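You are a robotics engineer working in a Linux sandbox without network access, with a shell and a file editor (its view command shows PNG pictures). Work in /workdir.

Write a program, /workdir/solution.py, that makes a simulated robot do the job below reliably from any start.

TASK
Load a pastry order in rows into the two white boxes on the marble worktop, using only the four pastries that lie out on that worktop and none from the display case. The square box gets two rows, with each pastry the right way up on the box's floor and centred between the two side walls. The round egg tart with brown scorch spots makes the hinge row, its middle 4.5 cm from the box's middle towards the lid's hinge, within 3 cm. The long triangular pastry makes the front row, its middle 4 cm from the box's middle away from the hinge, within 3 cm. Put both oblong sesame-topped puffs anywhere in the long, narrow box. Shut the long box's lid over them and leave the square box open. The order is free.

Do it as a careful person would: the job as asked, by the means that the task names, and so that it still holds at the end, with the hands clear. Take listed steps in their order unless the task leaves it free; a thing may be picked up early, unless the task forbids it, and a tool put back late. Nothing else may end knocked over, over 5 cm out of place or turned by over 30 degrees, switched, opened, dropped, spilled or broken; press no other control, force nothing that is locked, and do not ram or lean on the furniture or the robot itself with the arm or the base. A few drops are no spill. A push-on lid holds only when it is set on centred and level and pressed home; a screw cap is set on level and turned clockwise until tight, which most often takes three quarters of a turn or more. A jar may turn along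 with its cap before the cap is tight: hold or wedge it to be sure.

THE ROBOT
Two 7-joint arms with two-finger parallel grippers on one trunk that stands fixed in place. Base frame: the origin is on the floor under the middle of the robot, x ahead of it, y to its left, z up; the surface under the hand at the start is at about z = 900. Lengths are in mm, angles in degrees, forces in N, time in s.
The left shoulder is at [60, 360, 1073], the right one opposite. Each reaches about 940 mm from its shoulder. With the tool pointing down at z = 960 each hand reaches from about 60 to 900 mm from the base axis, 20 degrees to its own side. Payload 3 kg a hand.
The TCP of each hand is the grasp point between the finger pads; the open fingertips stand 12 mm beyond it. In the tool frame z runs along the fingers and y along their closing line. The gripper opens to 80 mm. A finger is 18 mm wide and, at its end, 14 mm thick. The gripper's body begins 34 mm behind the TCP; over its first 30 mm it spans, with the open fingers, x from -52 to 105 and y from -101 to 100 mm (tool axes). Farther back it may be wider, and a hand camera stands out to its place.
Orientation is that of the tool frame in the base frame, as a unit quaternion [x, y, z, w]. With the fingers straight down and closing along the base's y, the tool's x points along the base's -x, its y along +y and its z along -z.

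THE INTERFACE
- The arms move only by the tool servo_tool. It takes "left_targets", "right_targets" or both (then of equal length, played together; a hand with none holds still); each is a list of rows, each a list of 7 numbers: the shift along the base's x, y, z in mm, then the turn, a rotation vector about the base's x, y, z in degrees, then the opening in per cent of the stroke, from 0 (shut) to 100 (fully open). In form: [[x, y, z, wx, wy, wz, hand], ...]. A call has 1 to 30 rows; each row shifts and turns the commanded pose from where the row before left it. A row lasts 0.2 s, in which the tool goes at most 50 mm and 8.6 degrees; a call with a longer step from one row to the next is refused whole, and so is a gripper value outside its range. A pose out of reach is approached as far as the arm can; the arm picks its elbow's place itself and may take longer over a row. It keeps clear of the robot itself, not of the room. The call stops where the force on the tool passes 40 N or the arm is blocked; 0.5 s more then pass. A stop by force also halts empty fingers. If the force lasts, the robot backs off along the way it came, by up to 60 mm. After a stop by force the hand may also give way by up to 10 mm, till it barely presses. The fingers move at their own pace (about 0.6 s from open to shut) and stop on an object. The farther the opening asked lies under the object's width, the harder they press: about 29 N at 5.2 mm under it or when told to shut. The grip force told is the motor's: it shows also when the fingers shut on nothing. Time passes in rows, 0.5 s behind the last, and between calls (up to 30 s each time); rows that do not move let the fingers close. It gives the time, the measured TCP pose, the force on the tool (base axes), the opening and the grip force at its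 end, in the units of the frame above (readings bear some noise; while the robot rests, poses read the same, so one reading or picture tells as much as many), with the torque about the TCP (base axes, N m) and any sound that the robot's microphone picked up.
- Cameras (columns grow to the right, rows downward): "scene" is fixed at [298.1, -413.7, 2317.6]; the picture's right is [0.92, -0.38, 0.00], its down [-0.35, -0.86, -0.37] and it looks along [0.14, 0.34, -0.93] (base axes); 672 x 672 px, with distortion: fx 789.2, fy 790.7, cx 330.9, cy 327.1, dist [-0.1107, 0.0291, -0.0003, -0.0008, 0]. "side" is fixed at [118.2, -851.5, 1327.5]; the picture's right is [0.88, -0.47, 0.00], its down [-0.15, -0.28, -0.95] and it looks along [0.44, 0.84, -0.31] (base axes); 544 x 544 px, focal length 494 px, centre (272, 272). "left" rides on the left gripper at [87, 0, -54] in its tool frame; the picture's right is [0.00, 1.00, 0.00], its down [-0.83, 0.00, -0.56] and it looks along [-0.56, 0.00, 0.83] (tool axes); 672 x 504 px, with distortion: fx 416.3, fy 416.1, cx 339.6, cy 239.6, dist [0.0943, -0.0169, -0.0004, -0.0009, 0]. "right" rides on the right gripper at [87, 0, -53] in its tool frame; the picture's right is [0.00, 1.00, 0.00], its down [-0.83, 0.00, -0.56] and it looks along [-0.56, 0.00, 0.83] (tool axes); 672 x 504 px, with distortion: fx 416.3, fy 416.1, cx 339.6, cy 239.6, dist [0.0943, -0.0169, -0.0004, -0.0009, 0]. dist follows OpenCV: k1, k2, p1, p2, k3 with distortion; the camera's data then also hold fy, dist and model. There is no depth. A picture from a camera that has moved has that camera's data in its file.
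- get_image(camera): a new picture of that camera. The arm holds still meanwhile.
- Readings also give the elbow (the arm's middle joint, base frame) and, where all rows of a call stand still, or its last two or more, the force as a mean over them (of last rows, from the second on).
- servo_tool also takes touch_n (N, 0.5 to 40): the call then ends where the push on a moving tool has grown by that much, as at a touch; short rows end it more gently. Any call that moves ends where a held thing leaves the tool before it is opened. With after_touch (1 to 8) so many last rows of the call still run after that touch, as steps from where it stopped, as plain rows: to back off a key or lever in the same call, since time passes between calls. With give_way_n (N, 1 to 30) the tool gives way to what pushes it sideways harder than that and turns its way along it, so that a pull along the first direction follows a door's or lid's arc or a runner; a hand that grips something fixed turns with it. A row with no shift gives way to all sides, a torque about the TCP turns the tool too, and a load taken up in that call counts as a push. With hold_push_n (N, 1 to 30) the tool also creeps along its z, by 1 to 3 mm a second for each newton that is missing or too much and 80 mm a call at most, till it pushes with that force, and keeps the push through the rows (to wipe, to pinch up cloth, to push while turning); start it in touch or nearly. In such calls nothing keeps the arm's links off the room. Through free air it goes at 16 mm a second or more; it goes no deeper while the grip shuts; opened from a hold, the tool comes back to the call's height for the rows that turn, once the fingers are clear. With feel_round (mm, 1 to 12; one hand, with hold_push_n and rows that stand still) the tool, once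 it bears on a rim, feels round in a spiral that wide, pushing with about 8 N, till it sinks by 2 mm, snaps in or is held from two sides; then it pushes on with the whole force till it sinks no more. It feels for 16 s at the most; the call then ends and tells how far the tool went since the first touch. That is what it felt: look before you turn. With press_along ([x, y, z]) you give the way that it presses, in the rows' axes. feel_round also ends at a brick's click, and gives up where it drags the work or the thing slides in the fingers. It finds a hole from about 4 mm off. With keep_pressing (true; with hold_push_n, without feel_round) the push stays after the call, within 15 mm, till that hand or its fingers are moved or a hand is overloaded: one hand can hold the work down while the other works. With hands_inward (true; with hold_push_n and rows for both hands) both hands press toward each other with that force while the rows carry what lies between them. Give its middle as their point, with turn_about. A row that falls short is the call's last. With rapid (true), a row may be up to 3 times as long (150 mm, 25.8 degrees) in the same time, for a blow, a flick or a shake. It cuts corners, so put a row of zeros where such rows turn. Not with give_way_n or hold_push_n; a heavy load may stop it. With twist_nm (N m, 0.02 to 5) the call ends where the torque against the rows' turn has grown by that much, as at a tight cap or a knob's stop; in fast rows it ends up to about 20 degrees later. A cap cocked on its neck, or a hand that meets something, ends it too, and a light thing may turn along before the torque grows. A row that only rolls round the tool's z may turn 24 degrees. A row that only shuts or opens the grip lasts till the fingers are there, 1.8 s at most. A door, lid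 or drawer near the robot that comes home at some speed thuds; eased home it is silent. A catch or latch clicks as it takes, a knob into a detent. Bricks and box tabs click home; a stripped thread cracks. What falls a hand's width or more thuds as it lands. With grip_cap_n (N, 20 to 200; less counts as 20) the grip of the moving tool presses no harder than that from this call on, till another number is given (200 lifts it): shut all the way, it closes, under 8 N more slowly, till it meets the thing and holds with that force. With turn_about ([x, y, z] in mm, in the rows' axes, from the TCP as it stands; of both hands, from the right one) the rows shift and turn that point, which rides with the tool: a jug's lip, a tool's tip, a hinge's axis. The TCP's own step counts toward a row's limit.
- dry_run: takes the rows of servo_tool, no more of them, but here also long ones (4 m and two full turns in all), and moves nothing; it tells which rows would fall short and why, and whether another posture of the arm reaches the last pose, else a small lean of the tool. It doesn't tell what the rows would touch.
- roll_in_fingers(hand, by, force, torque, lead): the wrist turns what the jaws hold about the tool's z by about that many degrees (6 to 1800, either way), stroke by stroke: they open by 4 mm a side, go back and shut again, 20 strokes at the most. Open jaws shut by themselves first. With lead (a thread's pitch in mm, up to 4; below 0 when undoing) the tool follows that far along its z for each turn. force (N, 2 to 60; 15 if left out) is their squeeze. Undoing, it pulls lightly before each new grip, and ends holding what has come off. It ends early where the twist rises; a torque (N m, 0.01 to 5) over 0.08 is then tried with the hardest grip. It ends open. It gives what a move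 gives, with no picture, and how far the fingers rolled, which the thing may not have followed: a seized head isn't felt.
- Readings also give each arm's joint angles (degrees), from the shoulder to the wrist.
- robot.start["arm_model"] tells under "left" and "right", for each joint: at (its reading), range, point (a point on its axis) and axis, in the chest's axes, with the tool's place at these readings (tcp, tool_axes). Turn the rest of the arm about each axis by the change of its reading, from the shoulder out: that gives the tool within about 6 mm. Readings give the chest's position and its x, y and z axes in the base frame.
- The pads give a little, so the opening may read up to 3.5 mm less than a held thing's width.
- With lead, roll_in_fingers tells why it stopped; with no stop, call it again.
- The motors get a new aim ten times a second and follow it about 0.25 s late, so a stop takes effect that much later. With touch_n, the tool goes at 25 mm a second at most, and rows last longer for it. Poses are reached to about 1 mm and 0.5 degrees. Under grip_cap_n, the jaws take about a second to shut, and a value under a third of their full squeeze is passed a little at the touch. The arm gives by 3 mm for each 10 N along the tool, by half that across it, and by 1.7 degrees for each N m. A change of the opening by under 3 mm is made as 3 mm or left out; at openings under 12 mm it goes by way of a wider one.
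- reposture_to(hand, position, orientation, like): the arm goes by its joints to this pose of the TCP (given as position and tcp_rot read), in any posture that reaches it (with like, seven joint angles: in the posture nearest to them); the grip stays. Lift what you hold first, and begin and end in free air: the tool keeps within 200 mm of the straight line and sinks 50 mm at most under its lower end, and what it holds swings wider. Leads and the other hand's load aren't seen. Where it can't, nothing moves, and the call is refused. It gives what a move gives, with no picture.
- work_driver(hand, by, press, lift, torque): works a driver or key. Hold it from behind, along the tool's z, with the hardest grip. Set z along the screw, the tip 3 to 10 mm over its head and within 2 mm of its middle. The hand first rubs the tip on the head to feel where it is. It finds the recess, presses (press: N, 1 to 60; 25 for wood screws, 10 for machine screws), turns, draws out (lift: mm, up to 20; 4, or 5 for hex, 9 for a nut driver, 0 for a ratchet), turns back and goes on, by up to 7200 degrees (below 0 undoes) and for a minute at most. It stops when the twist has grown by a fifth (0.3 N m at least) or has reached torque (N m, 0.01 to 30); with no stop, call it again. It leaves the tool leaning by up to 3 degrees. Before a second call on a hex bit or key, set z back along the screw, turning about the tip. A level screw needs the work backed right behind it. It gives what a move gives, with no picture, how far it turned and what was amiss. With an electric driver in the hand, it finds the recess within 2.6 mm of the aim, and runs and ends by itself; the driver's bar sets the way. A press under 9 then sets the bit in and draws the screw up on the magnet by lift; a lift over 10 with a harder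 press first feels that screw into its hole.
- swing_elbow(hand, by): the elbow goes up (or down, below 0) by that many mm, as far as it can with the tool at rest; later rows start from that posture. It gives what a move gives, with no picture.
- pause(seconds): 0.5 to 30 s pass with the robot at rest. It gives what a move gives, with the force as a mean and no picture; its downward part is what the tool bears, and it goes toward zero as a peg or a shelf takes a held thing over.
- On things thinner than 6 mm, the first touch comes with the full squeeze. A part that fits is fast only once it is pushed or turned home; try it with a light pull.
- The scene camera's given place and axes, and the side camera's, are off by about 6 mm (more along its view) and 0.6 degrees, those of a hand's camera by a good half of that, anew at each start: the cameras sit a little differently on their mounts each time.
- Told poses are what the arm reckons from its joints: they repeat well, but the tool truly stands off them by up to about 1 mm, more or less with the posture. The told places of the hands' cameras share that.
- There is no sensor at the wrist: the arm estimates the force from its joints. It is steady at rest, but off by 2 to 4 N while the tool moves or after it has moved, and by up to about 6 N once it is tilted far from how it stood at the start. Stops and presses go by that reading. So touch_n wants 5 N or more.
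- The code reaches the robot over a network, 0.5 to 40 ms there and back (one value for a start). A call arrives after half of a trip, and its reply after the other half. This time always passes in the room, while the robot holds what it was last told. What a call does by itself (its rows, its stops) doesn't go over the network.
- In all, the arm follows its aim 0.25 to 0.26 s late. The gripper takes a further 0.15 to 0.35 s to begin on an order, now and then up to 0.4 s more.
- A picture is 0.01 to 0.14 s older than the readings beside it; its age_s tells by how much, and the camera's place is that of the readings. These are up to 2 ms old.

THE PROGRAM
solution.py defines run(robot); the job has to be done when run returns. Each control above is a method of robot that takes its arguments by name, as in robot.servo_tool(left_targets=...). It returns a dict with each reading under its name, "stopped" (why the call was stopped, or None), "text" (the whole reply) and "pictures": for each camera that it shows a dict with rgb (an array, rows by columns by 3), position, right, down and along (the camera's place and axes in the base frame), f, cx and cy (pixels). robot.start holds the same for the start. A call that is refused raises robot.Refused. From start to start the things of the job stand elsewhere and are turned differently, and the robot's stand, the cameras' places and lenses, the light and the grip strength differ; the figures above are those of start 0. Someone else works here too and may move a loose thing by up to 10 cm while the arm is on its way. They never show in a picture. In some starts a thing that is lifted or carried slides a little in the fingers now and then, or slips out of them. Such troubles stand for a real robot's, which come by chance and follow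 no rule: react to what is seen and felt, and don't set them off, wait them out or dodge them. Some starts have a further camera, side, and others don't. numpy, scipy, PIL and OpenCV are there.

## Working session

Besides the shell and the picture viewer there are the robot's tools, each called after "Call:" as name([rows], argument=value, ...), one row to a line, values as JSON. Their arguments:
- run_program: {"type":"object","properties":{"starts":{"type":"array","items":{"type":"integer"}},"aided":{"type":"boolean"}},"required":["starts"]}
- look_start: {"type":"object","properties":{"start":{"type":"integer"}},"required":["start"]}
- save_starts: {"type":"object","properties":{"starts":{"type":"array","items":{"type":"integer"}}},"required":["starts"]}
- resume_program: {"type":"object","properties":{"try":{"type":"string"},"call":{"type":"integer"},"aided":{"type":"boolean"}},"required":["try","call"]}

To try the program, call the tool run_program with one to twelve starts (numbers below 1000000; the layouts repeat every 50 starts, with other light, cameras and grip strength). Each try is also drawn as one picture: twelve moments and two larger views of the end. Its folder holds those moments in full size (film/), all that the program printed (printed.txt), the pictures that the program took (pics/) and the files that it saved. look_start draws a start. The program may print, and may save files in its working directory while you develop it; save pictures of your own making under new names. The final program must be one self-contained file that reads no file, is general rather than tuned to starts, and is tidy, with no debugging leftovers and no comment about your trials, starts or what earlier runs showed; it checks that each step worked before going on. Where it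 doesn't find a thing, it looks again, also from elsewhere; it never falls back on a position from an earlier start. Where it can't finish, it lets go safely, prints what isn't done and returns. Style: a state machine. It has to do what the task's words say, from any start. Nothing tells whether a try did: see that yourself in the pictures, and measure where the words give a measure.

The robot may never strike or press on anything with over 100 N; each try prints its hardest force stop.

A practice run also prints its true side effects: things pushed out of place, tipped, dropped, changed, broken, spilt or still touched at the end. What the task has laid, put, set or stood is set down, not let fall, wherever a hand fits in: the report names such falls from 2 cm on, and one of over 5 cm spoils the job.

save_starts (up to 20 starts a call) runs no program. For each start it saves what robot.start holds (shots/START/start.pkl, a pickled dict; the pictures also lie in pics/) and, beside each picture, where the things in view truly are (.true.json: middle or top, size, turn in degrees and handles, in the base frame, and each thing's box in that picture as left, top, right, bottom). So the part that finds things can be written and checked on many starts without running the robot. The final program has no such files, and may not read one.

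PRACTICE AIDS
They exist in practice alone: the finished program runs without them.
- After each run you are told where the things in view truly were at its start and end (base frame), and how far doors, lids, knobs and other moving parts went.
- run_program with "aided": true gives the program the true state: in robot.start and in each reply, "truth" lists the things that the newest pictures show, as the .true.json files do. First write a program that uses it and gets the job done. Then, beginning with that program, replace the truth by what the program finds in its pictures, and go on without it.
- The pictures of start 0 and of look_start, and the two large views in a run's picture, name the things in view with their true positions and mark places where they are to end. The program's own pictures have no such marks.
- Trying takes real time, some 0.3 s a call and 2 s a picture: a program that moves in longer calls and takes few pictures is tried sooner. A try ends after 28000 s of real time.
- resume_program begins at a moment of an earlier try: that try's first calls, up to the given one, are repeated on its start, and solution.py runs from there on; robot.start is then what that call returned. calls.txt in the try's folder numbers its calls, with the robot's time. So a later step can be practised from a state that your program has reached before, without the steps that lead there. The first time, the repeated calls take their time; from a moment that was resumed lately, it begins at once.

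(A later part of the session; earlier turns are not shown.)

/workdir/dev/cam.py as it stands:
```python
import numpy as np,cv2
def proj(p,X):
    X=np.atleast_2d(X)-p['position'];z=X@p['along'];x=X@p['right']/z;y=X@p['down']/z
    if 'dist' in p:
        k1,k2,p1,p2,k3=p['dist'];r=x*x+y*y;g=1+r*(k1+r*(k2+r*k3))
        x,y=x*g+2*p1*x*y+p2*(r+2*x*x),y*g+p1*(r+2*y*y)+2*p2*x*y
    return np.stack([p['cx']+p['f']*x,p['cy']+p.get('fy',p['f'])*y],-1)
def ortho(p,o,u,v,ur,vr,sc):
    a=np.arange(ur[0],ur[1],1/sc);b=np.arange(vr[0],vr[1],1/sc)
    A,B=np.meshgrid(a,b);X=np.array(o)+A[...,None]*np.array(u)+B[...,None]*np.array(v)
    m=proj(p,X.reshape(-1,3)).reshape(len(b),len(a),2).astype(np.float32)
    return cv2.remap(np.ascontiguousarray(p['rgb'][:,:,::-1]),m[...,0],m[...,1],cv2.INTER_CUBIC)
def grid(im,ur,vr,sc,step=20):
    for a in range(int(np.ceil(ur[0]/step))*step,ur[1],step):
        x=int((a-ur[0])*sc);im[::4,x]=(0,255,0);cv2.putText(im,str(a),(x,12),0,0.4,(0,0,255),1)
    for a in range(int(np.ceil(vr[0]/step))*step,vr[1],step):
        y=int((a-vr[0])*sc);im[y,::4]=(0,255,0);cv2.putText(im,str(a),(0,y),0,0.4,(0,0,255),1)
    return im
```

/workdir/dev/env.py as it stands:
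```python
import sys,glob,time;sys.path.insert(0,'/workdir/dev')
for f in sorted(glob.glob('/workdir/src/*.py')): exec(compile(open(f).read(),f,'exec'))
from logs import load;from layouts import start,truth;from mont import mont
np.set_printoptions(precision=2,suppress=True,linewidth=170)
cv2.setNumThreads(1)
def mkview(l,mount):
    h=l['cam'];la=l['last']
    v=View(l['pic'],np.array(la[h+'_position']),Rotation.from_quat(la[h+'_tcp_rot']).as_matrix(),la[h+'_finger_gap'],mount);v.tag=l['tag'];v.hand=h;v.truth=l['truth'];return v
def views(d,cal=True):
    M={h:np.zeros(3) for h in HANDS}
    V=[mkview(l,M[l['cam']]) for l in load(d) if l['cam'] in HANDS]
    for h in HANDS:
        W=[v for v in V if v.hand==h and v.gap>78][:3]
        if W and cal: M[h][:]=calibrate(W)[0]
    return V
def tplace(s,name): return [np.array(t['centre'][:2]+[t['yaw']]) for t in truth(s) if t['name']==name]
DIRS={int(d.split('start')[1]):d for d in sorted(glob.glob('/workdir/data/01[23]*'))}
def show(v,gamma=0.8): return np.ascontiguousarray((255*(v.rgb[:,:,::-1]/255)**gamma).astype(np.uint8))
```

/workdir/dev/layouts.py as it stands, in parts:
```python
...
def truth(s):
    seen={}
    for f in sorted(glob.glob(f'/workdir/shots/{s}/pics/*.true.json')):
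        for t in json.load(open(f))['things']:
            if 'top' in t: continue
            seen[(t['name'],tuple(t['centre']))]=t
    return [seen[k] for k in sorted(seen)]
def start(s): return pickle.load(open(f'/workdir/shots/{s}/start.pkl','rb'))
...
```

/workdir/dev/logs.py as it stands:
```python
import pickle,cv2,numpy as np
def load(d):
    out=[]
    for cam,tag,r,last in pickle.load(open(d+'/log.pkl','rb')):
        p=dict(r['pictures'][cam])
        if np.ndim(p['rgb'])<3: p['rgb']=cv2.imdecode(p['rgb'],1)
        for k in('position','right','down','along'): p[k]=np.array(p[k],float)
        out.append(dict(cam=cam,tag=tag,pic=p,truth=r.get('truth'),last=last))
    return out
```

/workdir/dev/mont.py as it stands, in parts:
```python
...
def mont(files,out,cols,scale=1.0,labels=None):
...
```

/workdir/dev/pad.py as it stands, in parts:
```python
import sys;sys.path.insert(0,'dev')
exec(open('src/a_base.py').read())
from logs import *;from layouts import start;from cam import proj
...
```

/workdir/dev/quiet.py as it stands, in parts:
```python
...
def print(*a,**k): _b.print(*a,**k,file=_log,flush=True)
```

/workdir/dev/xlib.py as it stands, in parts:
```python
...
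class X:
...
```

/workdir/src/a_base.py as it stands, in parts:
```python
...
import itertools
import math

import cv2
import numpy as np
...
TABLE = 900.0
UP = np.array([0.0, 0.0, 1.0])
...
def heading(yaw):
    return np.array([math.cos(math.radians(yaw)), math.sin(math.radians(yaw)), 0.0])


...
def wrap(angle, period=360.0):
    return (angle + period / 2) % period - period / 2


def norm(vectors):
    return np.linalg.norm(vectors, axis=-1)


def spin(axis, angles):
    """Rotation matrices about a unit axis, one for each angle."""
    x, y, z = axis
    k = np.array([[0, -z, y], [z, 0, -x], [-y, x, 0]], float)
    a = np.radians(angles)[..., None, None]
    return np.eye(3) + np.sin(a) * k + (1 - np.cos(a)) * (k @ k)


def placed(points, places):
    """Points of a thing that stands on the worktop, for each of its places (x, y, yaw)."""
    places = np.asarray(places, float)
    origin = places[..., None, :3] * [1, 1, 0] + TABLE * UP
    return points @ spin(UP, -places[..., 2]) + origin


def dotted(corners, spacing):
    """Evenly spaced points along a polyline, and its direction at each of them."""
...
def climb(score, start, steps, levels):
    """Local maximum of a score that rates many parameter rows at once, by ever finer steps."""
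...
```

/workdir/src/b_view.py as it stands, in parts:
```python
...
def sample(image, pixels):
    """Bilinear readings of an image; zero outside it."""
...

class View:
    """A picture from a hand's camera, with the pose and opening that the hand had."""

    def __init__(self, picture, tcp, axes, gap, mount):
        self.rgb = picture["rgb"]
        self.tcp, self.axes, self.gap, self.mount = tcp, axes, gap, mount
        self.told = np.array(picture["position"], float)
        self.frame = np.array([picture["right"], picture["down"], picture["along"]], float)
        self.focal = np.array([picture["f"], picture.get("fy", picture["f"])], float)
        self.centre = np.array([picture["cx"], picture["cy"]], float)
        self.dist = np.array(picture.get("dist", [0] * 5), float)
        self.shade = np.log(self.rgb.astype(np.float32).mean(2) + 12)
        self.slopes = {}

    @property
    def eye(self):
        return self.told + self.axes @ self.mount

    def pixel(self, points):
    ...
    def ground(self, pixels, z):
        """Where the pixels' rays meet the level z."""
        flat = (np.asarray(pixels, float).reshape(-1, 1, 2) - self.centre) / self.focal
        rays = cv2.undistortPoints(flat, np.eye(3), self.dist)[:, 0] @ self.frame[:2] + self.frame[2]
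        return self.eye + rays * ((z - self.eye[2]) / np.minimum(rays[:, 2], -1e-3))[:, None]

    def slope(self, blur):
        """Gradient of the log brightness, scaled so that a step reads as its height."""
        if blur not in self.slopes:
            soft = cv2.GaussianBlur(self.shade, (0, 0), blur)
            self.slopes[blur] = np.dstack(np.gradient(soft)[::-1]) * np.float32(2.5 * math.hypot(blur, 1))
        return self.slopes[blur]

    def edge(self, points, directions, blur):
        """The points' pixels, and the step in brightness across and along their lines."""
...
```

View /workdir/dev/m1.png

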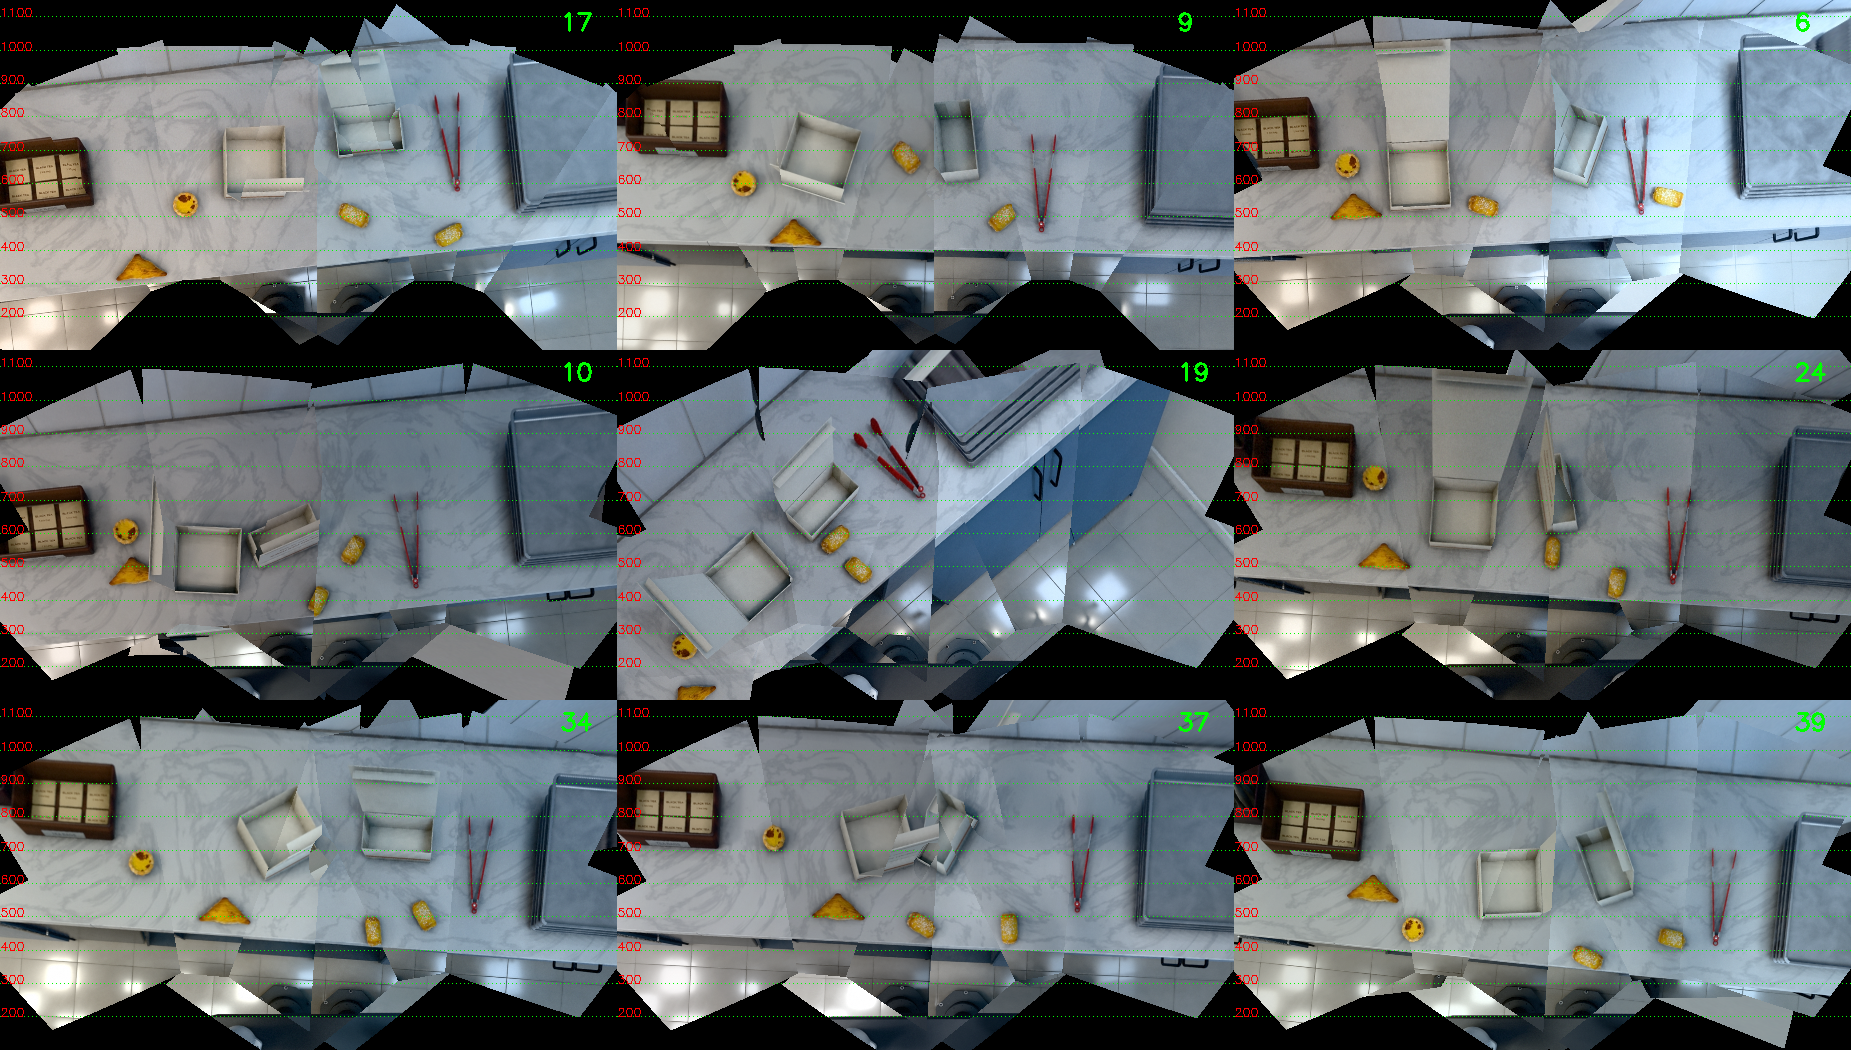

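```bash
cd /workdir
python3 - <<'E'
s=open('src/b_view.py').read()
s=s.replace('''        self.slopes = {}

''','''        self.slopes = {}
        self.free = self.beside_fingers()
        self.baked, self.red, self.dark = self.colours()

''')
s=s.replace('''    def slope(self, blur):''','''    def beside_fingers(self):
        """Mask of the pixels that show the room: neither a finger nor the picture's border."""
        free = np.zeros(self.shade.shape, np.uint8)
        free[3:-3, 3:-3] = 1
        for side, slab in itertools.product((-1, 1), (((-1, 16, 11), (-1, 16, -9)), ((3, 16, -6), (16, 28, -26)))):
            corners = [(x, side * (self.gap / 2 + y), z) for *ys, z in slab for y in ys for x in (-11, 11)]
            outline = self.pixel(np.array(corners) @ self.axes.T + self.tcp)
            cv2.fillConvexPoly(free, cv2.convexHull(outline.astype(np.int32)), 0)
        return free

    def colours(self):
        """Masks of what is baked golden, what is red, and what is dark or brown."""
        log = np.log(cv2.GaussianBlur(self.rgb.astype(np.float32), (0, 0), 0.8) + 12)
        grey = (np.ptp(log, axis=2) < 0.45) & (self.free > 0)
        white = np.median(log[grey], axis=0) if grey.any() else np.median(log)
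        red, green, blue = np.moveaxis(log - white, -1, 0)
        warmth, yellow = red - blue, green - blue
        is_red = (red - green > 0.45) & (yellow < 0.22 * warmth)
        warm = ((warmth > 0.33) & ~is_red & (self.free > 0)).astype(np.uint8)
        golden = ((yellow > 0.7) & (green > -1.0)).astype(np.uint8) & warm
        golden = cv2.morphologyEx(cv2.morphologyEx(golden, cv2.MORPH_CLOSE, disc(3)), cv2.MORPH_OPEN, disc(3))
        reach = int(np.clip(4500 / max(self.eye[2] - TABLE, 1), 8, 30))
        for _ in range(reach):
            golden |= cv2.dilate(golden, disc(1)) & warm
        baked = np.zeros_like(golden)
        outlines, _ = cv2.findContours(cv2.morphologyEx(golden, cv2.MORPH_CLOSE, disc(2)),
                                       cv2.RETR_EXTERNAL, cv2.CHAIN_APPROX_NONE)
        cv2.drawContours(baked, outlines, -1, 1, -1)
        dark = (green < -0.8) | (warmth > 0.5)
        return baked, is_red.astype(np.uint8), dark.astype(np.uint8)

    def slope(self, blur):''')
s=s.replace('''class View:''','''def disc(radius):
    return cv2.getStructuringElement(cv2.MORPH_ELLIPSE, (2 * radius + 1,) * 2)


class View:''')
open('src/b_view.py','w').write(s)
s=open('dev/env.py').read()
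s=s.replace("    return V\n","    for v in V: v.free=v.beside_fingers()\n    return V\n")
open('dev/env.py','w').write(s)
E
cat > /tmp/c.py <<'E'
exec(open('dev/env.py').read())
ims=[]
def ov(v):
    im=show(v)
    for m,c in((v.dark,(255,0,0)),(v.red,(255,0,255)),(v.baked,(0,255,0)),(v.free,(0,0,255))):
        cv2.drawContours(im,cv2.findContours(m,cv2.RETR_LIST,1)[0],-1,c,1)
    return im
for d,ks in(('data/013_start6',(0,1)),('data/013_start24',(0,)),('runs/003_start0',(1,3,5,7)),('runs/004_start0',(1,3,5,7,9)),('runs/005_start0',(1,4))):
    V=views(d);print(len(V),[v.tag for v in V])
    ims+=[ov(V[k]) for k in ks if k<len(V)]
mont(ims[:12],'dev/m1.png',4,.7)
E
python3 /tmp/c.py
```

```text
14 ['survey25', 'survey-20', 'survey10', 'survey40', 'survey-35', 'survey-5', 'sesame pork puff', 'four-tart box', 'four-tart box', 'four-tart box', 'curry puff', 'sesame pork puff', 'long puff box', 'long puff box']
14 ['survey25', 'survey-20', 'survey10', 'survey40', 'survey-35', 'survey-5', 'four-tart box', 'four-tart box', 'four-tart box', 'curry puff', 'sesame pork puff', 'long puff box', 'long puff box', 'sesame pork puff']
15 ['curry', 'curry', 'curry', 'curry top', 'curry side', 'tart top', 'tart side', 'ses top', 'ses side', 'long', 'long top', 'long side', 'hand y', 'hand x', 'hand -x']
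14 ['pre', 'at', '', '', '', '', '', 'pre', 'at', '', '', '', '', '']
21 ['sesame', 'sesame', 'sesame', 'sesame', 'sesame', 'sesame', 'sesame', 'tart', 'tart', 'tart', 'tart', 'tart', 'tart', 'tart', 'curry', 'curry', 'curry', 'curry', 'curry', 'curry', 'curry']
```

View /workdir/dev/m1.png

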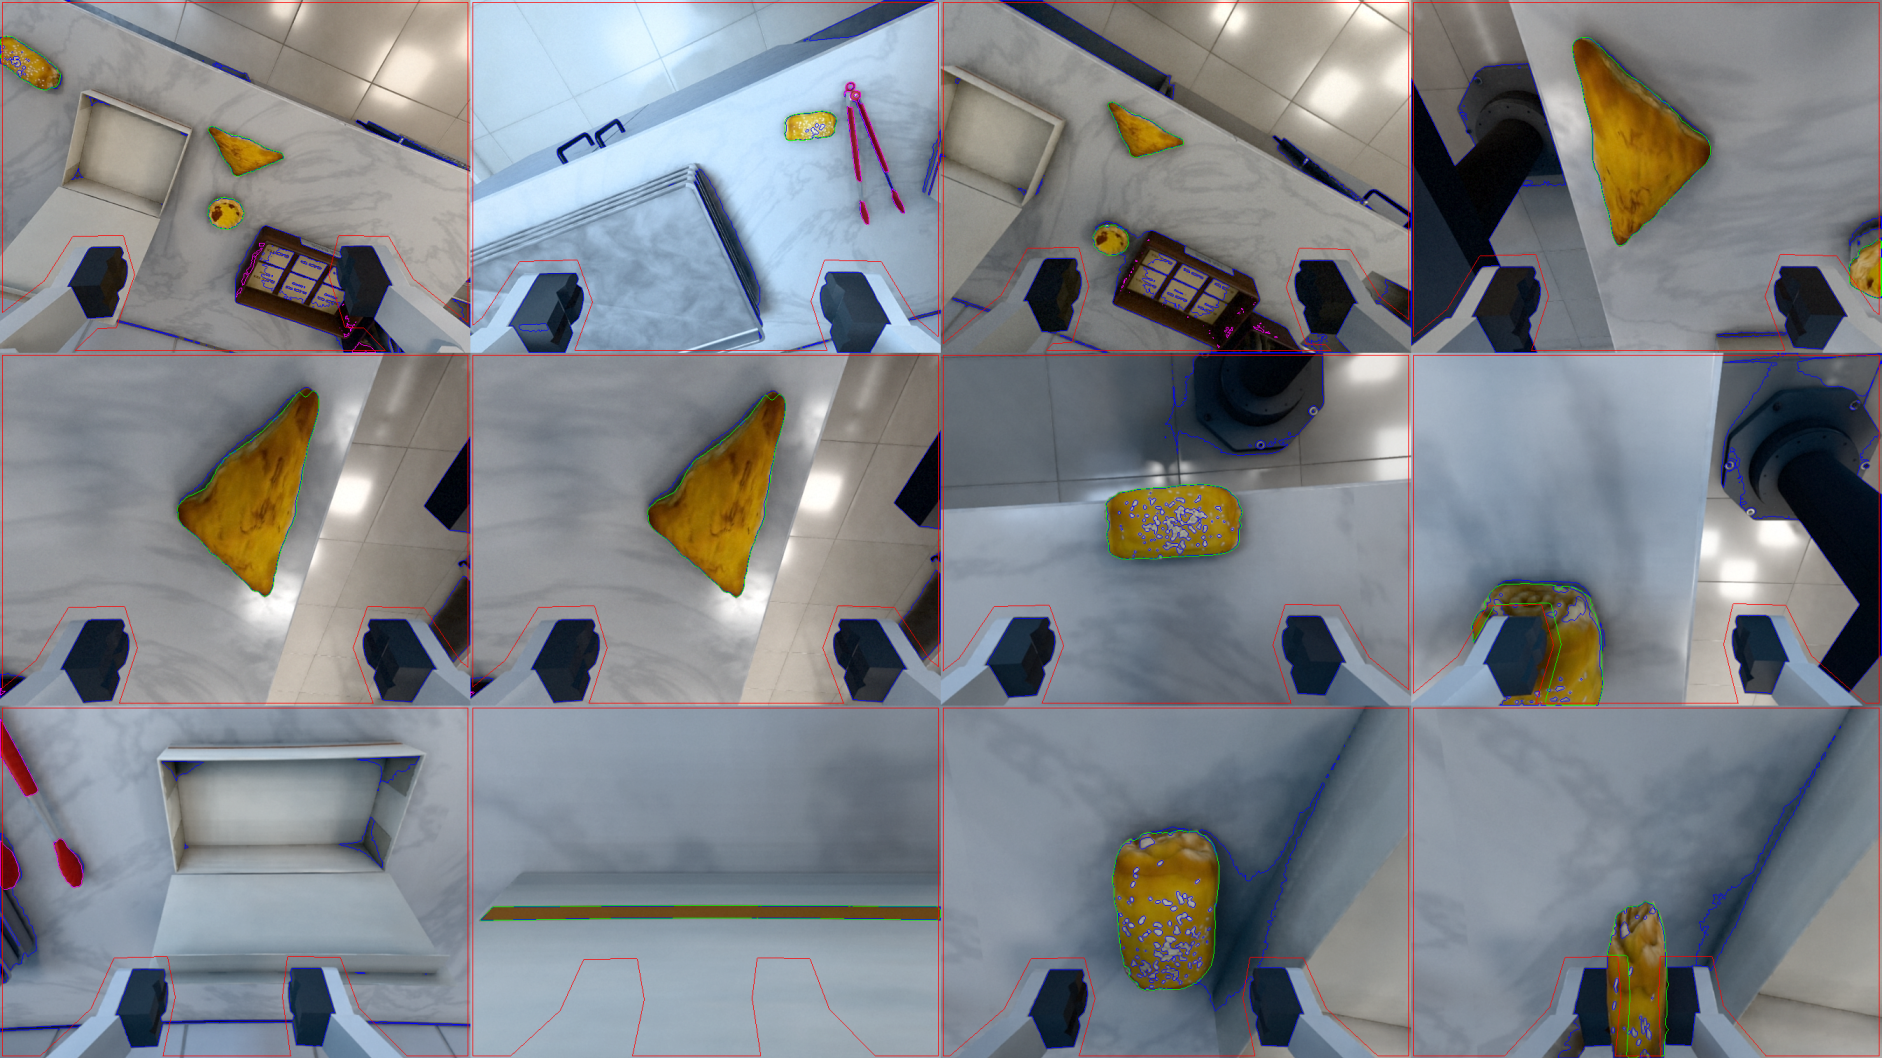

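```bash
cd /workdir && python3 - <<'E'
s=open('src/b_view.py').read()
s=s.replace('''        self.free = self.beside_fingers()
        self.baked, self.red, self.dark = self.colours()
''','')
s=s.replace("    def beside_fingers(self):","    @cached_property\n    def free(self):")
a=s.index("    def colours(self):");b=s.index("    def slope(self")
s=s[:a]+'''    @cached_property
    def tint(self):
        """Log red, green and blue, each relative to the grey of the worktop."""
        log = np.log(cv2.GaussianBlur(self.rgb.astype(np.float32), (0, 0), 0.8) + 12)
        grey = (np.ptp(log, axis=2) < 0.45) & (self.free > 0)
        return np.moveaxis(log - (np.median(log[grey], axis=0) if grey.any() else np.median(log)), -1, 0)

    @cached_property
    def red(self):
        red, green, blue = self.tint
        return ((red - green > 0.45) & (green - blue < 0.22 * (red - blue))).astype(np.uint8)

    @cached_property
    def dark(self):
        red, green, blue = self.tint
        return ((green < -0.8) | (red - blue > 0.5)).astype(np.uint8)

    @cached_property
    def baked(self):
        """Mask of pastry: golden patches, grown into their paler and browner rims."""
        red, green, blue = self.tint
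        warm = (red - blue > 0.33) & (self.red == 0) & self.free
        mask = (green - blue > 0.7) & (green > -1.0) & warm
        mask = cv2.morphologyEx(cv2.morphologyEx(mask, cv2.MORPH_CLOSE, disc(3)), cv2.MORPH_OPEN, disc(3))
        for _ in range(int(np.clip(7000 / max(self.eye[2] - TABLE, 1), 12, 70))):
            mask |= cv2.dilate(mask, disc(1)) & warm
        mask = cv2.morphologyEx(mask, cv2.MORPH_CLOSE, disc(2))
        return cv2.drawContours(mask, outlines(mask), -1, 1, -1)

    def shows(self, mask, points):
        return sample(mask, np.round(self.pixel(points))) > 0

'''+s[b:]
s=s.replace('''class View:''','''def outlines(mask):
    return cv2.findContours(mask, cv2.RETR_EXTERNAL, cv2.CHAIN_APPROX_NONE)[0]


class View:''')
open('src/b_view.py','w').write(s)
s=open('src/a_base.py').read().replace("import math\n","import math\nfrom functools import cached_property\n");open('src/a_base.py','w').write(s)
s=open('dev/env.py').read().replace("    for v in V: v.free=v.beside_fingers()\n","");open('dev/env.py','w').write(s)
E
cat > src/c_box.py <<'E'
# ---------------------------------------------------------------- boxes

class Box:
    """A card box with a hinged lid. In its own frame x runs along the hinge and y towards it."""

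    def __init__(self, name, length, depth, height, lid):
        self.name, self.lid = name, lid
        self.half_length, self.half_depth, self.height = length / 2, depth / 2, height
        self.hinge = np.array([0, depth / 2, height + 1.0])
        self.place = None

    def at(self, x, y, z=0.0):
        return placed(np.array([[x, y, z]], float), self.place)[0]

    def local(self, points, place=None):
        x, y, yaw = self.place if place is None else place
        return (points - np.array([x, y, TABLE])) @ spin(UP, yaw)

    def panels(self, lid):
        """The four walls, the lid and its tuck flap, each as a corner and two sides."""
        x, y = np.array([self.half_length, 0, 0]), np.array([0, self.half_depth, 0])
        feet = [-x - y, x - y, x + y, y - x, -x - y]
        walls = [(a, b - a, UP * self.height) for a, b in zip(feet, feet[1:])]
        out, inward = np.array([[0, -1, 0], [0, 0, -1]]) @ spin((1, 0, 0), lid)
        wide, narrow, depth = x + [4, 0, 0], x - [5, 0, 0], 2 * self.half_depth
        return walls + [(self.hinge - wide, 2 * wide, out * (depth + 4.5)),
                        (self.hinge - narrow + out * (depth - 3), 2 * narrow, inward * 20)]

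    def hides(self, points, eye, place=None, lid=None):
        """Which of the points the box hides from the eye."""
        points, eye = self.local(points, place), self.local(eye, place)
        rays, hidden = eye - points, np.zeros(len(points), bool)
        for corner, a, b in self.panels(self.lid if lid is None else lid):
            normal = np.cross(a, b)
            t = (corner - points) @ normal / (rays @ normal + 1e-9)
            hit = points + rays * t[:, None] - corner
            inside = (abs(hit @ a / (a @ a) - 0.5) < 0.5) & (abs(hit @ b / (b @ b) - 0.5) < 0.5)
            hidden |= inside & (t * norm(rays) > 3) & (t < 1)
        return hidden

    def wire(self, lid, spacing):
        """Points on the box's edges, their directions, and how surely each shows in a picture."""
        lines = []
        for i, (o, a, b) in enumerate(self.panels(lid)):
            lines += [([o, o + b, o + a + b, o + a], 1.0)] if i > 3 else [([o + b, o + a + b], 1.0), ([o + a, o, o + b], 0.3)]
        parts = [(*dotted(line, spacing), weight) for line, weight in lines]
        return (np.vstack([p for p, _, _ in parts]), np.vstack([d for _, d, _ in parts]),
                np.concatenate([[w] * len(p) for p, _, w in parts]))

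    def rater(self, views, place, lid, blur, others=()):
        """A function that tells, from 0 to 1, how well places near this one match the views."""
        points, ways, weights = self.wire(lid, 5 + 2 * blur)
        world = placed(points, place)
        masks = []
        for view in views:
            seen = view.shows(view.free, world) & ~view.shows(view.baked, world)
            for hidden in [self.hides(world, view.eye, place, lid)] + [o.hides(world, view.eye) for o in others]:
                seen &= ~hidden
            masks.append(seen)
        count = sum(weights[seen].sum() for seen in masks) + 0.05 * weights.sum()

        def rate(places):
            total = np.zeros(len(places))
            for view, seen in zip(views, masks):
                if seen.any():
                    _, across, along = view.edge(placed(points[seen], places), ways[seen] @ spin(UP, -places[:, 2]), blur)
                    total += edge_worth(across, along) @ weights[seen]
            return total / count
        return rate

    def fit(self, views, place, others=(), blurs=(4.0, 2.0, 0.8)):
        """The best matching place near the given one, and its rating."""
        for blur in blurs:
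            place, rating = climb(self.rater(views, place, self.lid, blur, others), place,
                                  np.array([0.8, 0.8, 0.4]) * blur, 3)
        return place, rating

    def search(self, views, low, high, others=(), pitch=3.0):
        """The best matching place between two corners of the worktop, and its rating."""
        xs, ys = np.arange(low[0], high[0], pitch), np.arange(low[1], high[1], pitch)
        rim = np.dstack([*np.meshgrid(xs, ys), np.full((len(ys), len(xs)), TABLE + self.height)])
        slopes = [np.array(view.edge(rim, heading(0), 1.5)[1:], np.float32) for view in views]
        crosses = [np.array(view.edge(rim, heading(90), 1.5)[1:], np.float32) for view in views]
        seen = [view.shows(view.free, rim) & ~view.shows(cv2.dilate(view.baked | view.red, disc(4)), rim) for view in views]
        count = np.sum(seen, axis=0, dtype=np.float32) + 0.5

        def lines(yaw, half_length, half_apart):
            cos, sin, _ = heading(yaw).astype(np.float32)
            worth = sum(edge_worth(*(a * cos + b * sin)) * s for a, b, s in zip(slopes, crosses, seen)) / count
            size = math.ceil(math.hypot(half_length, half_apart) / pitch) + 2
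            u, v = np.moveaxis((np.dstack(np.meshgrid(*[np.arange(-size, size + 1)] * 2)) * pitch) @ [[cos, -sin], [sin, cos]], -1, 0)
            kernel = np.float32((abs(u) < half_length) * np.exp(-((abs(v) - half_apart) / 3.5) ** 2))
            return [cv2.filter2D(worth, -1, kernel * half / kernel.sum()) for half in (v > 0, v < 0)]

        peaks = []
        for yaw in range(0, 180, 4):
            sides = lines(yaw, self.half_length, self.half_depth) + lines(yaw + 90, self.half_depth, self.half_length)
            match = np.sqrt(np.maximum(sides, 0)).sum(0)
            rows, columns = np.nonzero((match == cv2.dilate(match, np.ones((9, 9)))) & (match > 0.6 * match.max()))
            peaks += [(match[r, c], xs[c], ys[r], yaw) for r, c in zip(rows, columns)]
        starts = []
        for _, *place in sorted(peaks, reverse=True)[:300]:
            if len(starts) < 10 and all(math.dist(place[:2], s[:2]) > 12 or abs(wrap(place[2] - s[2], 180)) > 9 for s in starts):
                starts.append(place)
        fits = [self.fit(views, np.add(s, [0, 0, turn]), others, (2.0, 0.8)) for s in starts for turn in (0, 180)]
        self.fits = fits
        return max(fits, key=lambda fit: fit[1], default=(None, 0.0))


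def edge_worth(across, along):
    """From 0 to 1: how much a change in brightness looks like an edge along the expected line."""
    step = np.maximum(abs(across) - 1.5 * abs(along) - 0.01, 0)
    return step / (step + 0.08)


E
cat > /tmp/c.py <<'E'
exec(open('dev/env.py').read())
for s,d in DIRS.items():
    V=[v for v in views(d) if 'survey' in v.tag];done=[]
    for b,n in((Box('s',180,180,50,115),'four-tart box'),(Box('l',190,100,52,98),'long puff box')):
        t0=time.time();p,r=b.search(V,(0,-900),(1000,950),done);T=tplace(s,n)[0];b.place=p;done.append(b)
        err=lambda p:np.r_[p[:2]-T[:2],wrap(p[2]-T[2])]
        wrong=max([f for f in b.fits if abs(err(f[0])).max()>8],key=lambda f:f[1])
        print(s,b.name,err(p),round(r,2),'wrong',round(wrong[1],2),err(wrong[0]).round(),'rank',[abs(err(f[0])).max()<8 for f in b.fits+[(T,)]].index(True)//2,round(time.time()-t0,1))
E
python3 /tmp/c.py
```

```text
17 s [-45.52 666.48 -85.4 ] 0.46 wrong 0.46 [-46. 666. -85.] rank 10 2.9
17 l [-0.4   0.    0.44] 0.52 wrong 0.37 [-185. 1004.   -1.] rank 5 2.7
18 s [ 7.08  7.92 89.24] 0.5 wrong 0.5 [ 7.  8. 89.] rank 6 3.2
18 l [-0.28  2.28 -0.84] 0.58 wrong 0.36 [  0.   1. 180.] rank 0 3.0
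4 s [-0.56 -6.76 -0.96] 0.51 wrong 0.42 [164. 390. -92.] rank 5 2.9
4 l [186.04 888.6   86.24] 0.4 wrong 0.4 [186. 889.  86.] rank 3 2.6
9 s [-2.48 -3.64  0.48] 0.48 wrong 0.44 [ 102.  429. -165.] rank 4 3.0
9 l [ 46.48 872.4  -95.48] 0.43 wrong 0.43 [ 46. 872. -95.] rank 10 2.5
1 s [4.28 0.84 0.4 ] 0.47 wrong 0.45 [121. 529.  40.] rank 0 2.7
1 l [ 357.36 -209.88  -11.72] 0.52 wrong 0.52 [ 357. -210.  -12.] rank 10 2.3
10 s [ 0.52 -1.24 -0.44] 0.59 wrong 0.46 [ 0. -2. 90.] rank 1 2.6
10 l [-0.4  -2.64 -0.32] 0.55 wrong 0.39 [ 431. -379.  -23.] rank 1 2.4
13 s [-1.08 -2.44 -0.32] 0.47 wrong 0.41 [125. 440. 166.] rank 1 2.6
13 l [ 0.56 -3.64 -0.8 ] 0.5 wrong 0.48 [301. 505. 143.] rank 3 2.2
15 s [-0.08 -0.8  -0.4 ] 0.51 wrong 0.47 [147. 448. -83.] rank 0 2.6
15 l [ 92.44 595.24  82.88] 0.33 wrong 0.33 [ 92. 595.  83.] rank 10 2.4
19 s [-2.2   0.2   0.68] 0.55 wrong 0.47 [ -3.   2. -90.] rank 1 2.9
19 l [-3.84  1.96 -0.88] 0.45 wrong 0.37 [ -3.   3. 180.] rank 0 2.5
2 s [ 79.   375.64  86.96] 0.48 wrong 0.48 [ 79. 376.  87.] rank 0 2.4
2 l [ 55.4  632.2  -28.36] 0.35 wrong 0.35 [ 55. 632. -28.] rank 10 2.1
24 s [0.24 1.16 0.16] 0.58 wrong 0.45 [   1.    1. -180.] rank 1 2.5
24 l [1.76 1.4  0.4 ] 0.53 wrong 0.52 [ 305. -598.   79.] rank 1 2.0
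31 s [137.92 513.76 -48.56] 0.53 wrong 0.53 [138. 514. -49.] rank 2 2.3
31 l [-2.04  0.32  0.  ] 0.46 wrong 0.4 [ 148.  833. -126.] rank 3 2.0
34 s [  89.88  576.64 -124.68] 0.5 wrong 0.5 [  90.  577. -125.] rank 10 2.3
34 l [-3.12 -1.52 -0.04] 0.46 wrong 0.42 [ 75. 947.  -0.] rank 6 2.3
37 s [  83.04  625.24 -107.6 ] 0.46 wrong 0.46 [  83.  625. -108.] rank 10 2.6
37 l [-1.56 -0.32 -0.16] 0.47 wrong 0.39 [   0.    0. -180.] rank 2 2.4
39 s [171.48 607.92 -98.72] 0.5 wrong 0.5 [171. 608. -99.] rank 1 2.7
39 l [ 138.76  832.36 -114.72] 0.44 wrong 0.44 [ 139.  832. -115.] rank 10 2.2
6 s [-0.44  0.96  0.04] 0.59 wrong 0.46 [ 0.  1. 90.] rank 1 2.6
6 l [ 1.4  -0.16  0.12] 0.53 wrong 0.38 [  2.   0. 180.] rank 0 2.3
```

```bash
cd /workdir && python3 - <<'E'
s=open('src/b_view.py').read()
s=s.replace('''        red, green, blue = self.tint
        return ((green < -0.8) | (red - blue > 0.5)).astype(np.uint8)
''','''        """Mask of the larger dark or brown things."""
        red, green, blue = self.tint
        mask = (((green < -1.0) | (red - blue > 0.45)) & (self.baked == 0)).astype(np.uint8)
        return cv2.morphologyEx(cv2.morphologyEx(mask, cv2.MORPH_OPEN, disc(3)), cv2.MORPH_CLOSE, disc(20))

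    @cached_property
    def pale(self):
        """Mask of where white card may be: well away from all that is dark or red."""
        return 1 - cv2.dilate(self.dark | self.red, disc(4))
''')
open('src/b_view.py','w').write(s)
s=open('src/c_box.py').read()
s=s.replace('''            masks.append(seen)
        count = sum(weights[seen].sum() for seen in masks) + 0.05 * weights.sum()
''','''            count += weights[seen].sum()
            masks.append(seen & view.shows(view.pale, world))
''').replace("        masks = []\n","        masks, count = [], 0.04 * len(views) * weights.sum()\n")
s=s.replace('''        seen = [view.shows(view.free, rim) & ~view.shows(cv2.dilate(view.baked | view.red, disc(4)), rim) for view in views]
        count = np.sum(seen, axis=0, dtype=np.float32) + 0.5
''','''        seen = [view.shows(view.free & view.pale, rim) for view in views]
        count = np.sum([view.shows(view.free, rim) for view in views], axis=0, dtype=np.float32) + 0.7
''')
open('src/c_box.py','w').write(s)
E
python3 /tmp/c.py
```

```text
17 s [ 0.52 -3.36  0.44] 0.47 wrong 0.34 [  -0.   -4. -180.] rank 1 3.1
17 l [-0.4   0.    0.44] 0.46 wrong 0.3 [  -1.   -2. -180.] rank 0 2.6
18 s [-0.72  1.08  0.12] 0.46 wrong 0.37 [ 9.  9. -0.] rank 4 3.0
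18 l [-0.32  2.8  -0.44] 0.48 wrong 0.26 [  -6.   -0. -180.] rank 0 2.8
4 s [-0.56 -6.76 -0.96] 0.46 wrong 0.36 [  2.  -7. 179.] rank 3 3.4
4 l [-4.08 -1.88 -1.56] 0.34 wrong 0.24 [-58. 420. -93.] rank 0 3.0
9 s [-2.32 -3.64 -0.24] 0.42 wrong 0.34 [  -4.   -3. -180.] rank 0 3.4
9 l [-0.56  0.88  0.64] 0.42 wrong 0.27 [-13.  -8.   0.] rank 1 2.7
1 s [4.28 0.84 0.4 ] 0.43 wrong 0.32 [   4.    1. -180.] rank 0 3.0
1 l [ 357.36 -209.88  -11.72] 0.34 wrong 0.34 [ 357. -210.  -12.] rank 10 2.1
10 s [ 0.52 -1.24 -0.44] 0.48 wrong 0.35 [ 0. -2. 90.] rank 1 2.9
10 l [-8.28 -6.24  0.16] 0.29 wrong 0.29 [-8. -6.  0.] rank 10 2.4
13 s [-1.08 -2.44 -0.28] 0.43 wrong 0.36 [-1. -1. 90.] rank 1 3.2
13 l [ 0.48 -3.6  -0.8 ] 0.46 wrong 0.34 [301. 505. 143.] rank 0 2.4
15 s [-0.08 -0.8  -0.4 ] 0.47 wrong 0.38 [  0.  -1. -91.] rank 0 3.1
15 l [-16.48  -6.48   3.24] 0.3 wrong 0.3 [-16.  -6.   3.] rank 10 2.4
19 s [-2.12  0.28  0.72] 0.45 wrong 0.38 [ -3.   2. -90.] rank 1 2.8
19 l [-2.36  0.36 -0.64] 0.42 wrong 0.34 [ -3.   3. 180.] rank 0 2.6
2 s [-3.32  0.56  0.92] 0.43 wrong 0.36 [-2.  2. 90.] rank 0 3.2
2 l [-2.36  0.16 -0.16] 0.46 wrong 0.31 [-20. -10.   1.] rank 4 2.5
24 s [0.4  1.16 0.12] 0.54 wrong 0.42 [-10.   2.   0.] rank 1 3.2
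24 l [1.8 1.4 0.4] 0.49 wrong 0.35 [ 305. -598.   79.] rank 0 2.5
31 s [-0.68 -0.08 -0.2 ] 0.44 wrong 0.31 [-1. -2. 90.] rank 0 3.3
31 l [-2.04  0.32  0.  ] 0.43 wrong 0.3 [   0.    4. -180.] rank 0 2.6
34 s [ 0.92 -0.88  0.  ] 0.48 wrong 0.34 [-10.  18.   0.] rank 1 3.1
34 l [-3.24 -1.56 -0.04] 0.44 wrong 0.34 [  -1.   -2. -180.] rank 1 2.7
37 s [ -19.92  -11.72 -179.24] 0.26 wrong 0.26 [ -20.  -12. -179.] rank 10 3.2
37 l [-1.32 -0.32 -0.08] 0.41 wrong 0.36 [  -0.    0. -180.] rank 0 2.6
39 s [-2.6  -1.96 -0.08] 0.37 wrong 0.32 [-5. -3. 89.] rank 1 3.3
39 l [-6.12  1.36  2.48] 0.31 wrong 0.28 [ 363.  516. -112.] rank 1 2.4
6 s [-0.44  0.96  0.04] 0.55 wrong 0.44 [-8.  0.  1.] rank 1 3.2
6 l [ 1.4  -0.16  0.12] 0.49 wrong 0.34 [   3.    0. -180.] rank 0 2.8
```

```bash
cd /workdir && cat > /tmp/d.py <<'E'
exec(open('dev/env.py').read())
sc=4;X,Y=np.meshgrid(np.arange(-90,90,1/sc),np.arange(50,-50,-1/sc))
acc={}
for s,d in DIRS.items():
    for v in views(d):
        if 'box' in v.tag or 'survey' in v.tag: continue
        c=v.ground([v.centre],915)[0]
        T=[t for t in truth(s) if t['name']==v.tag and norm(c-t['centre'])<30]
        if not T: continue
        t=T[0];z=27 if 'tart' in v.tag else 18
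        P=placed(np.dstack([X,Y,X*0+z]).reshape(-1,3),t['centre'][:2]+[t['yaw']]).reshape(X.shape+(3,))
        if v.shows(v.baked,P).mean()>.1: acc.setdefault((v.tag,t['size'][0]),[]).append(sample(show(v),v.pixel(P)))
ims=[]
for k,a in acc.items():
    im=np.median(a,0).astype(np.uint8)
    for g in range(-80,90,20): im[::4,(g+90)*sc]=(0,255,0);cv2.putText(im,str(g),((g+90)*sc,12),0,.4,(0,0,255))
    for g in range(-40,50,20): im[(50-g)*sc,::4]=(0,255,0);cv2.putText(im,str(g),(0,(50-g)*sc),0,.4,(0,0,255))
    ims.append(im)
V=views('runs/003_start0');ims+=[show(V[4])[40:440],np.hstack([show(V[6])[40:440,170:510],show(V[8])[40:440,150:530]])]
mont(ims,'dev/m1.png',2,1,list(acc)+['',''])
E
python3 /tmp/d.py
```

```text
(no output)
```

View /workdir/dev/m1.png

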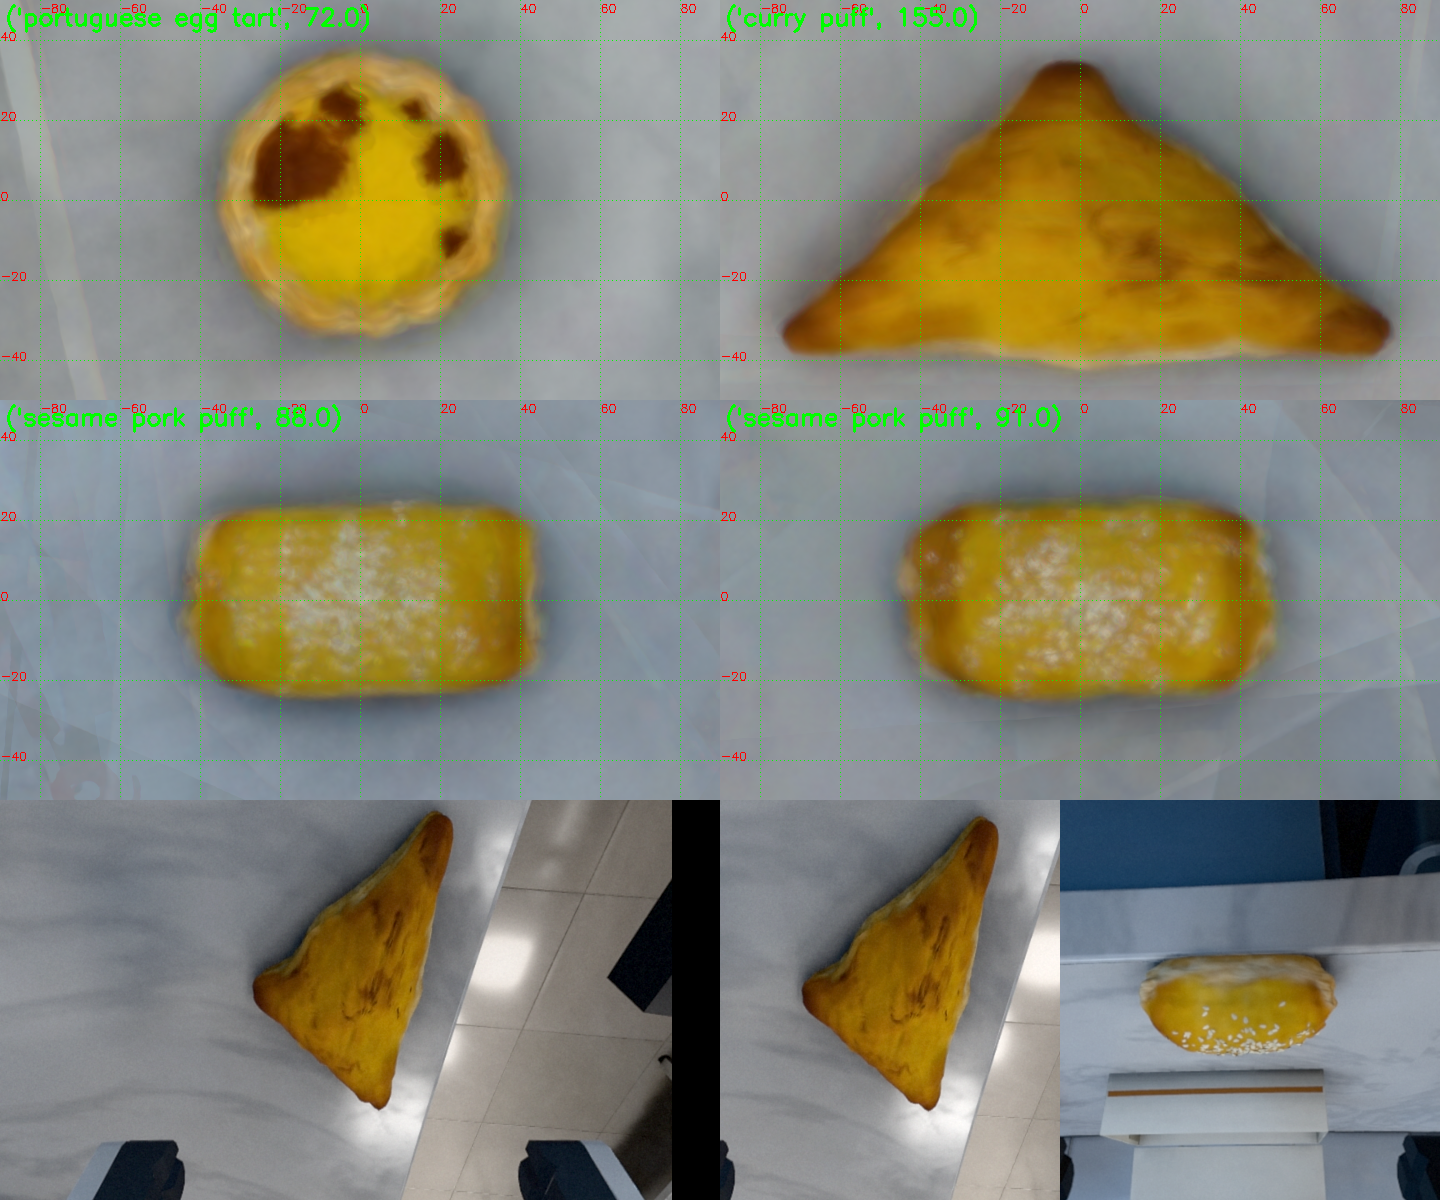

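```bash
cd /workdir && cat > /tmp/d.py <<'E'
exec(open('dev/env.py').read())
from cam import ortho,grid
ims=[];lab=[]
c=[]
for s in range(40):
    st=start(s);p={k:np.array(v) if isinstance(v,list) else v for k,v in st['pictures']['side'].items()}
    for h in HANDS:
        t=np.array(st[h+'_position']);R=Rotation.from_quat(st[h+'_tcp_rot']).as_matrix();d=t+UP*100-p['position']
        a=(d/norm(d))@p['along']
        if a>.9: c.append((abs(d@R[:,1])/norm(d)-norm(d)/3000,s,h,p,t,R))
c.sort(key=lambda c:-c[0])
for _,s,h,p,t,R in [k for k in c if k[2]=='left'][:2]+[k for k in c if k[2]=='right'][:2]:
    ims.append(grid(ortho(p,t,R[:,0],R[:,2],(-100,340),(-380,30),2),(-100,340),(-380,30),2,40));lab.append(f'{s}{h}')
mont(ims,'dev/m1.png',2,.9,lab)
E
python3 /tmp/d.py
```

```text
(no output)
```

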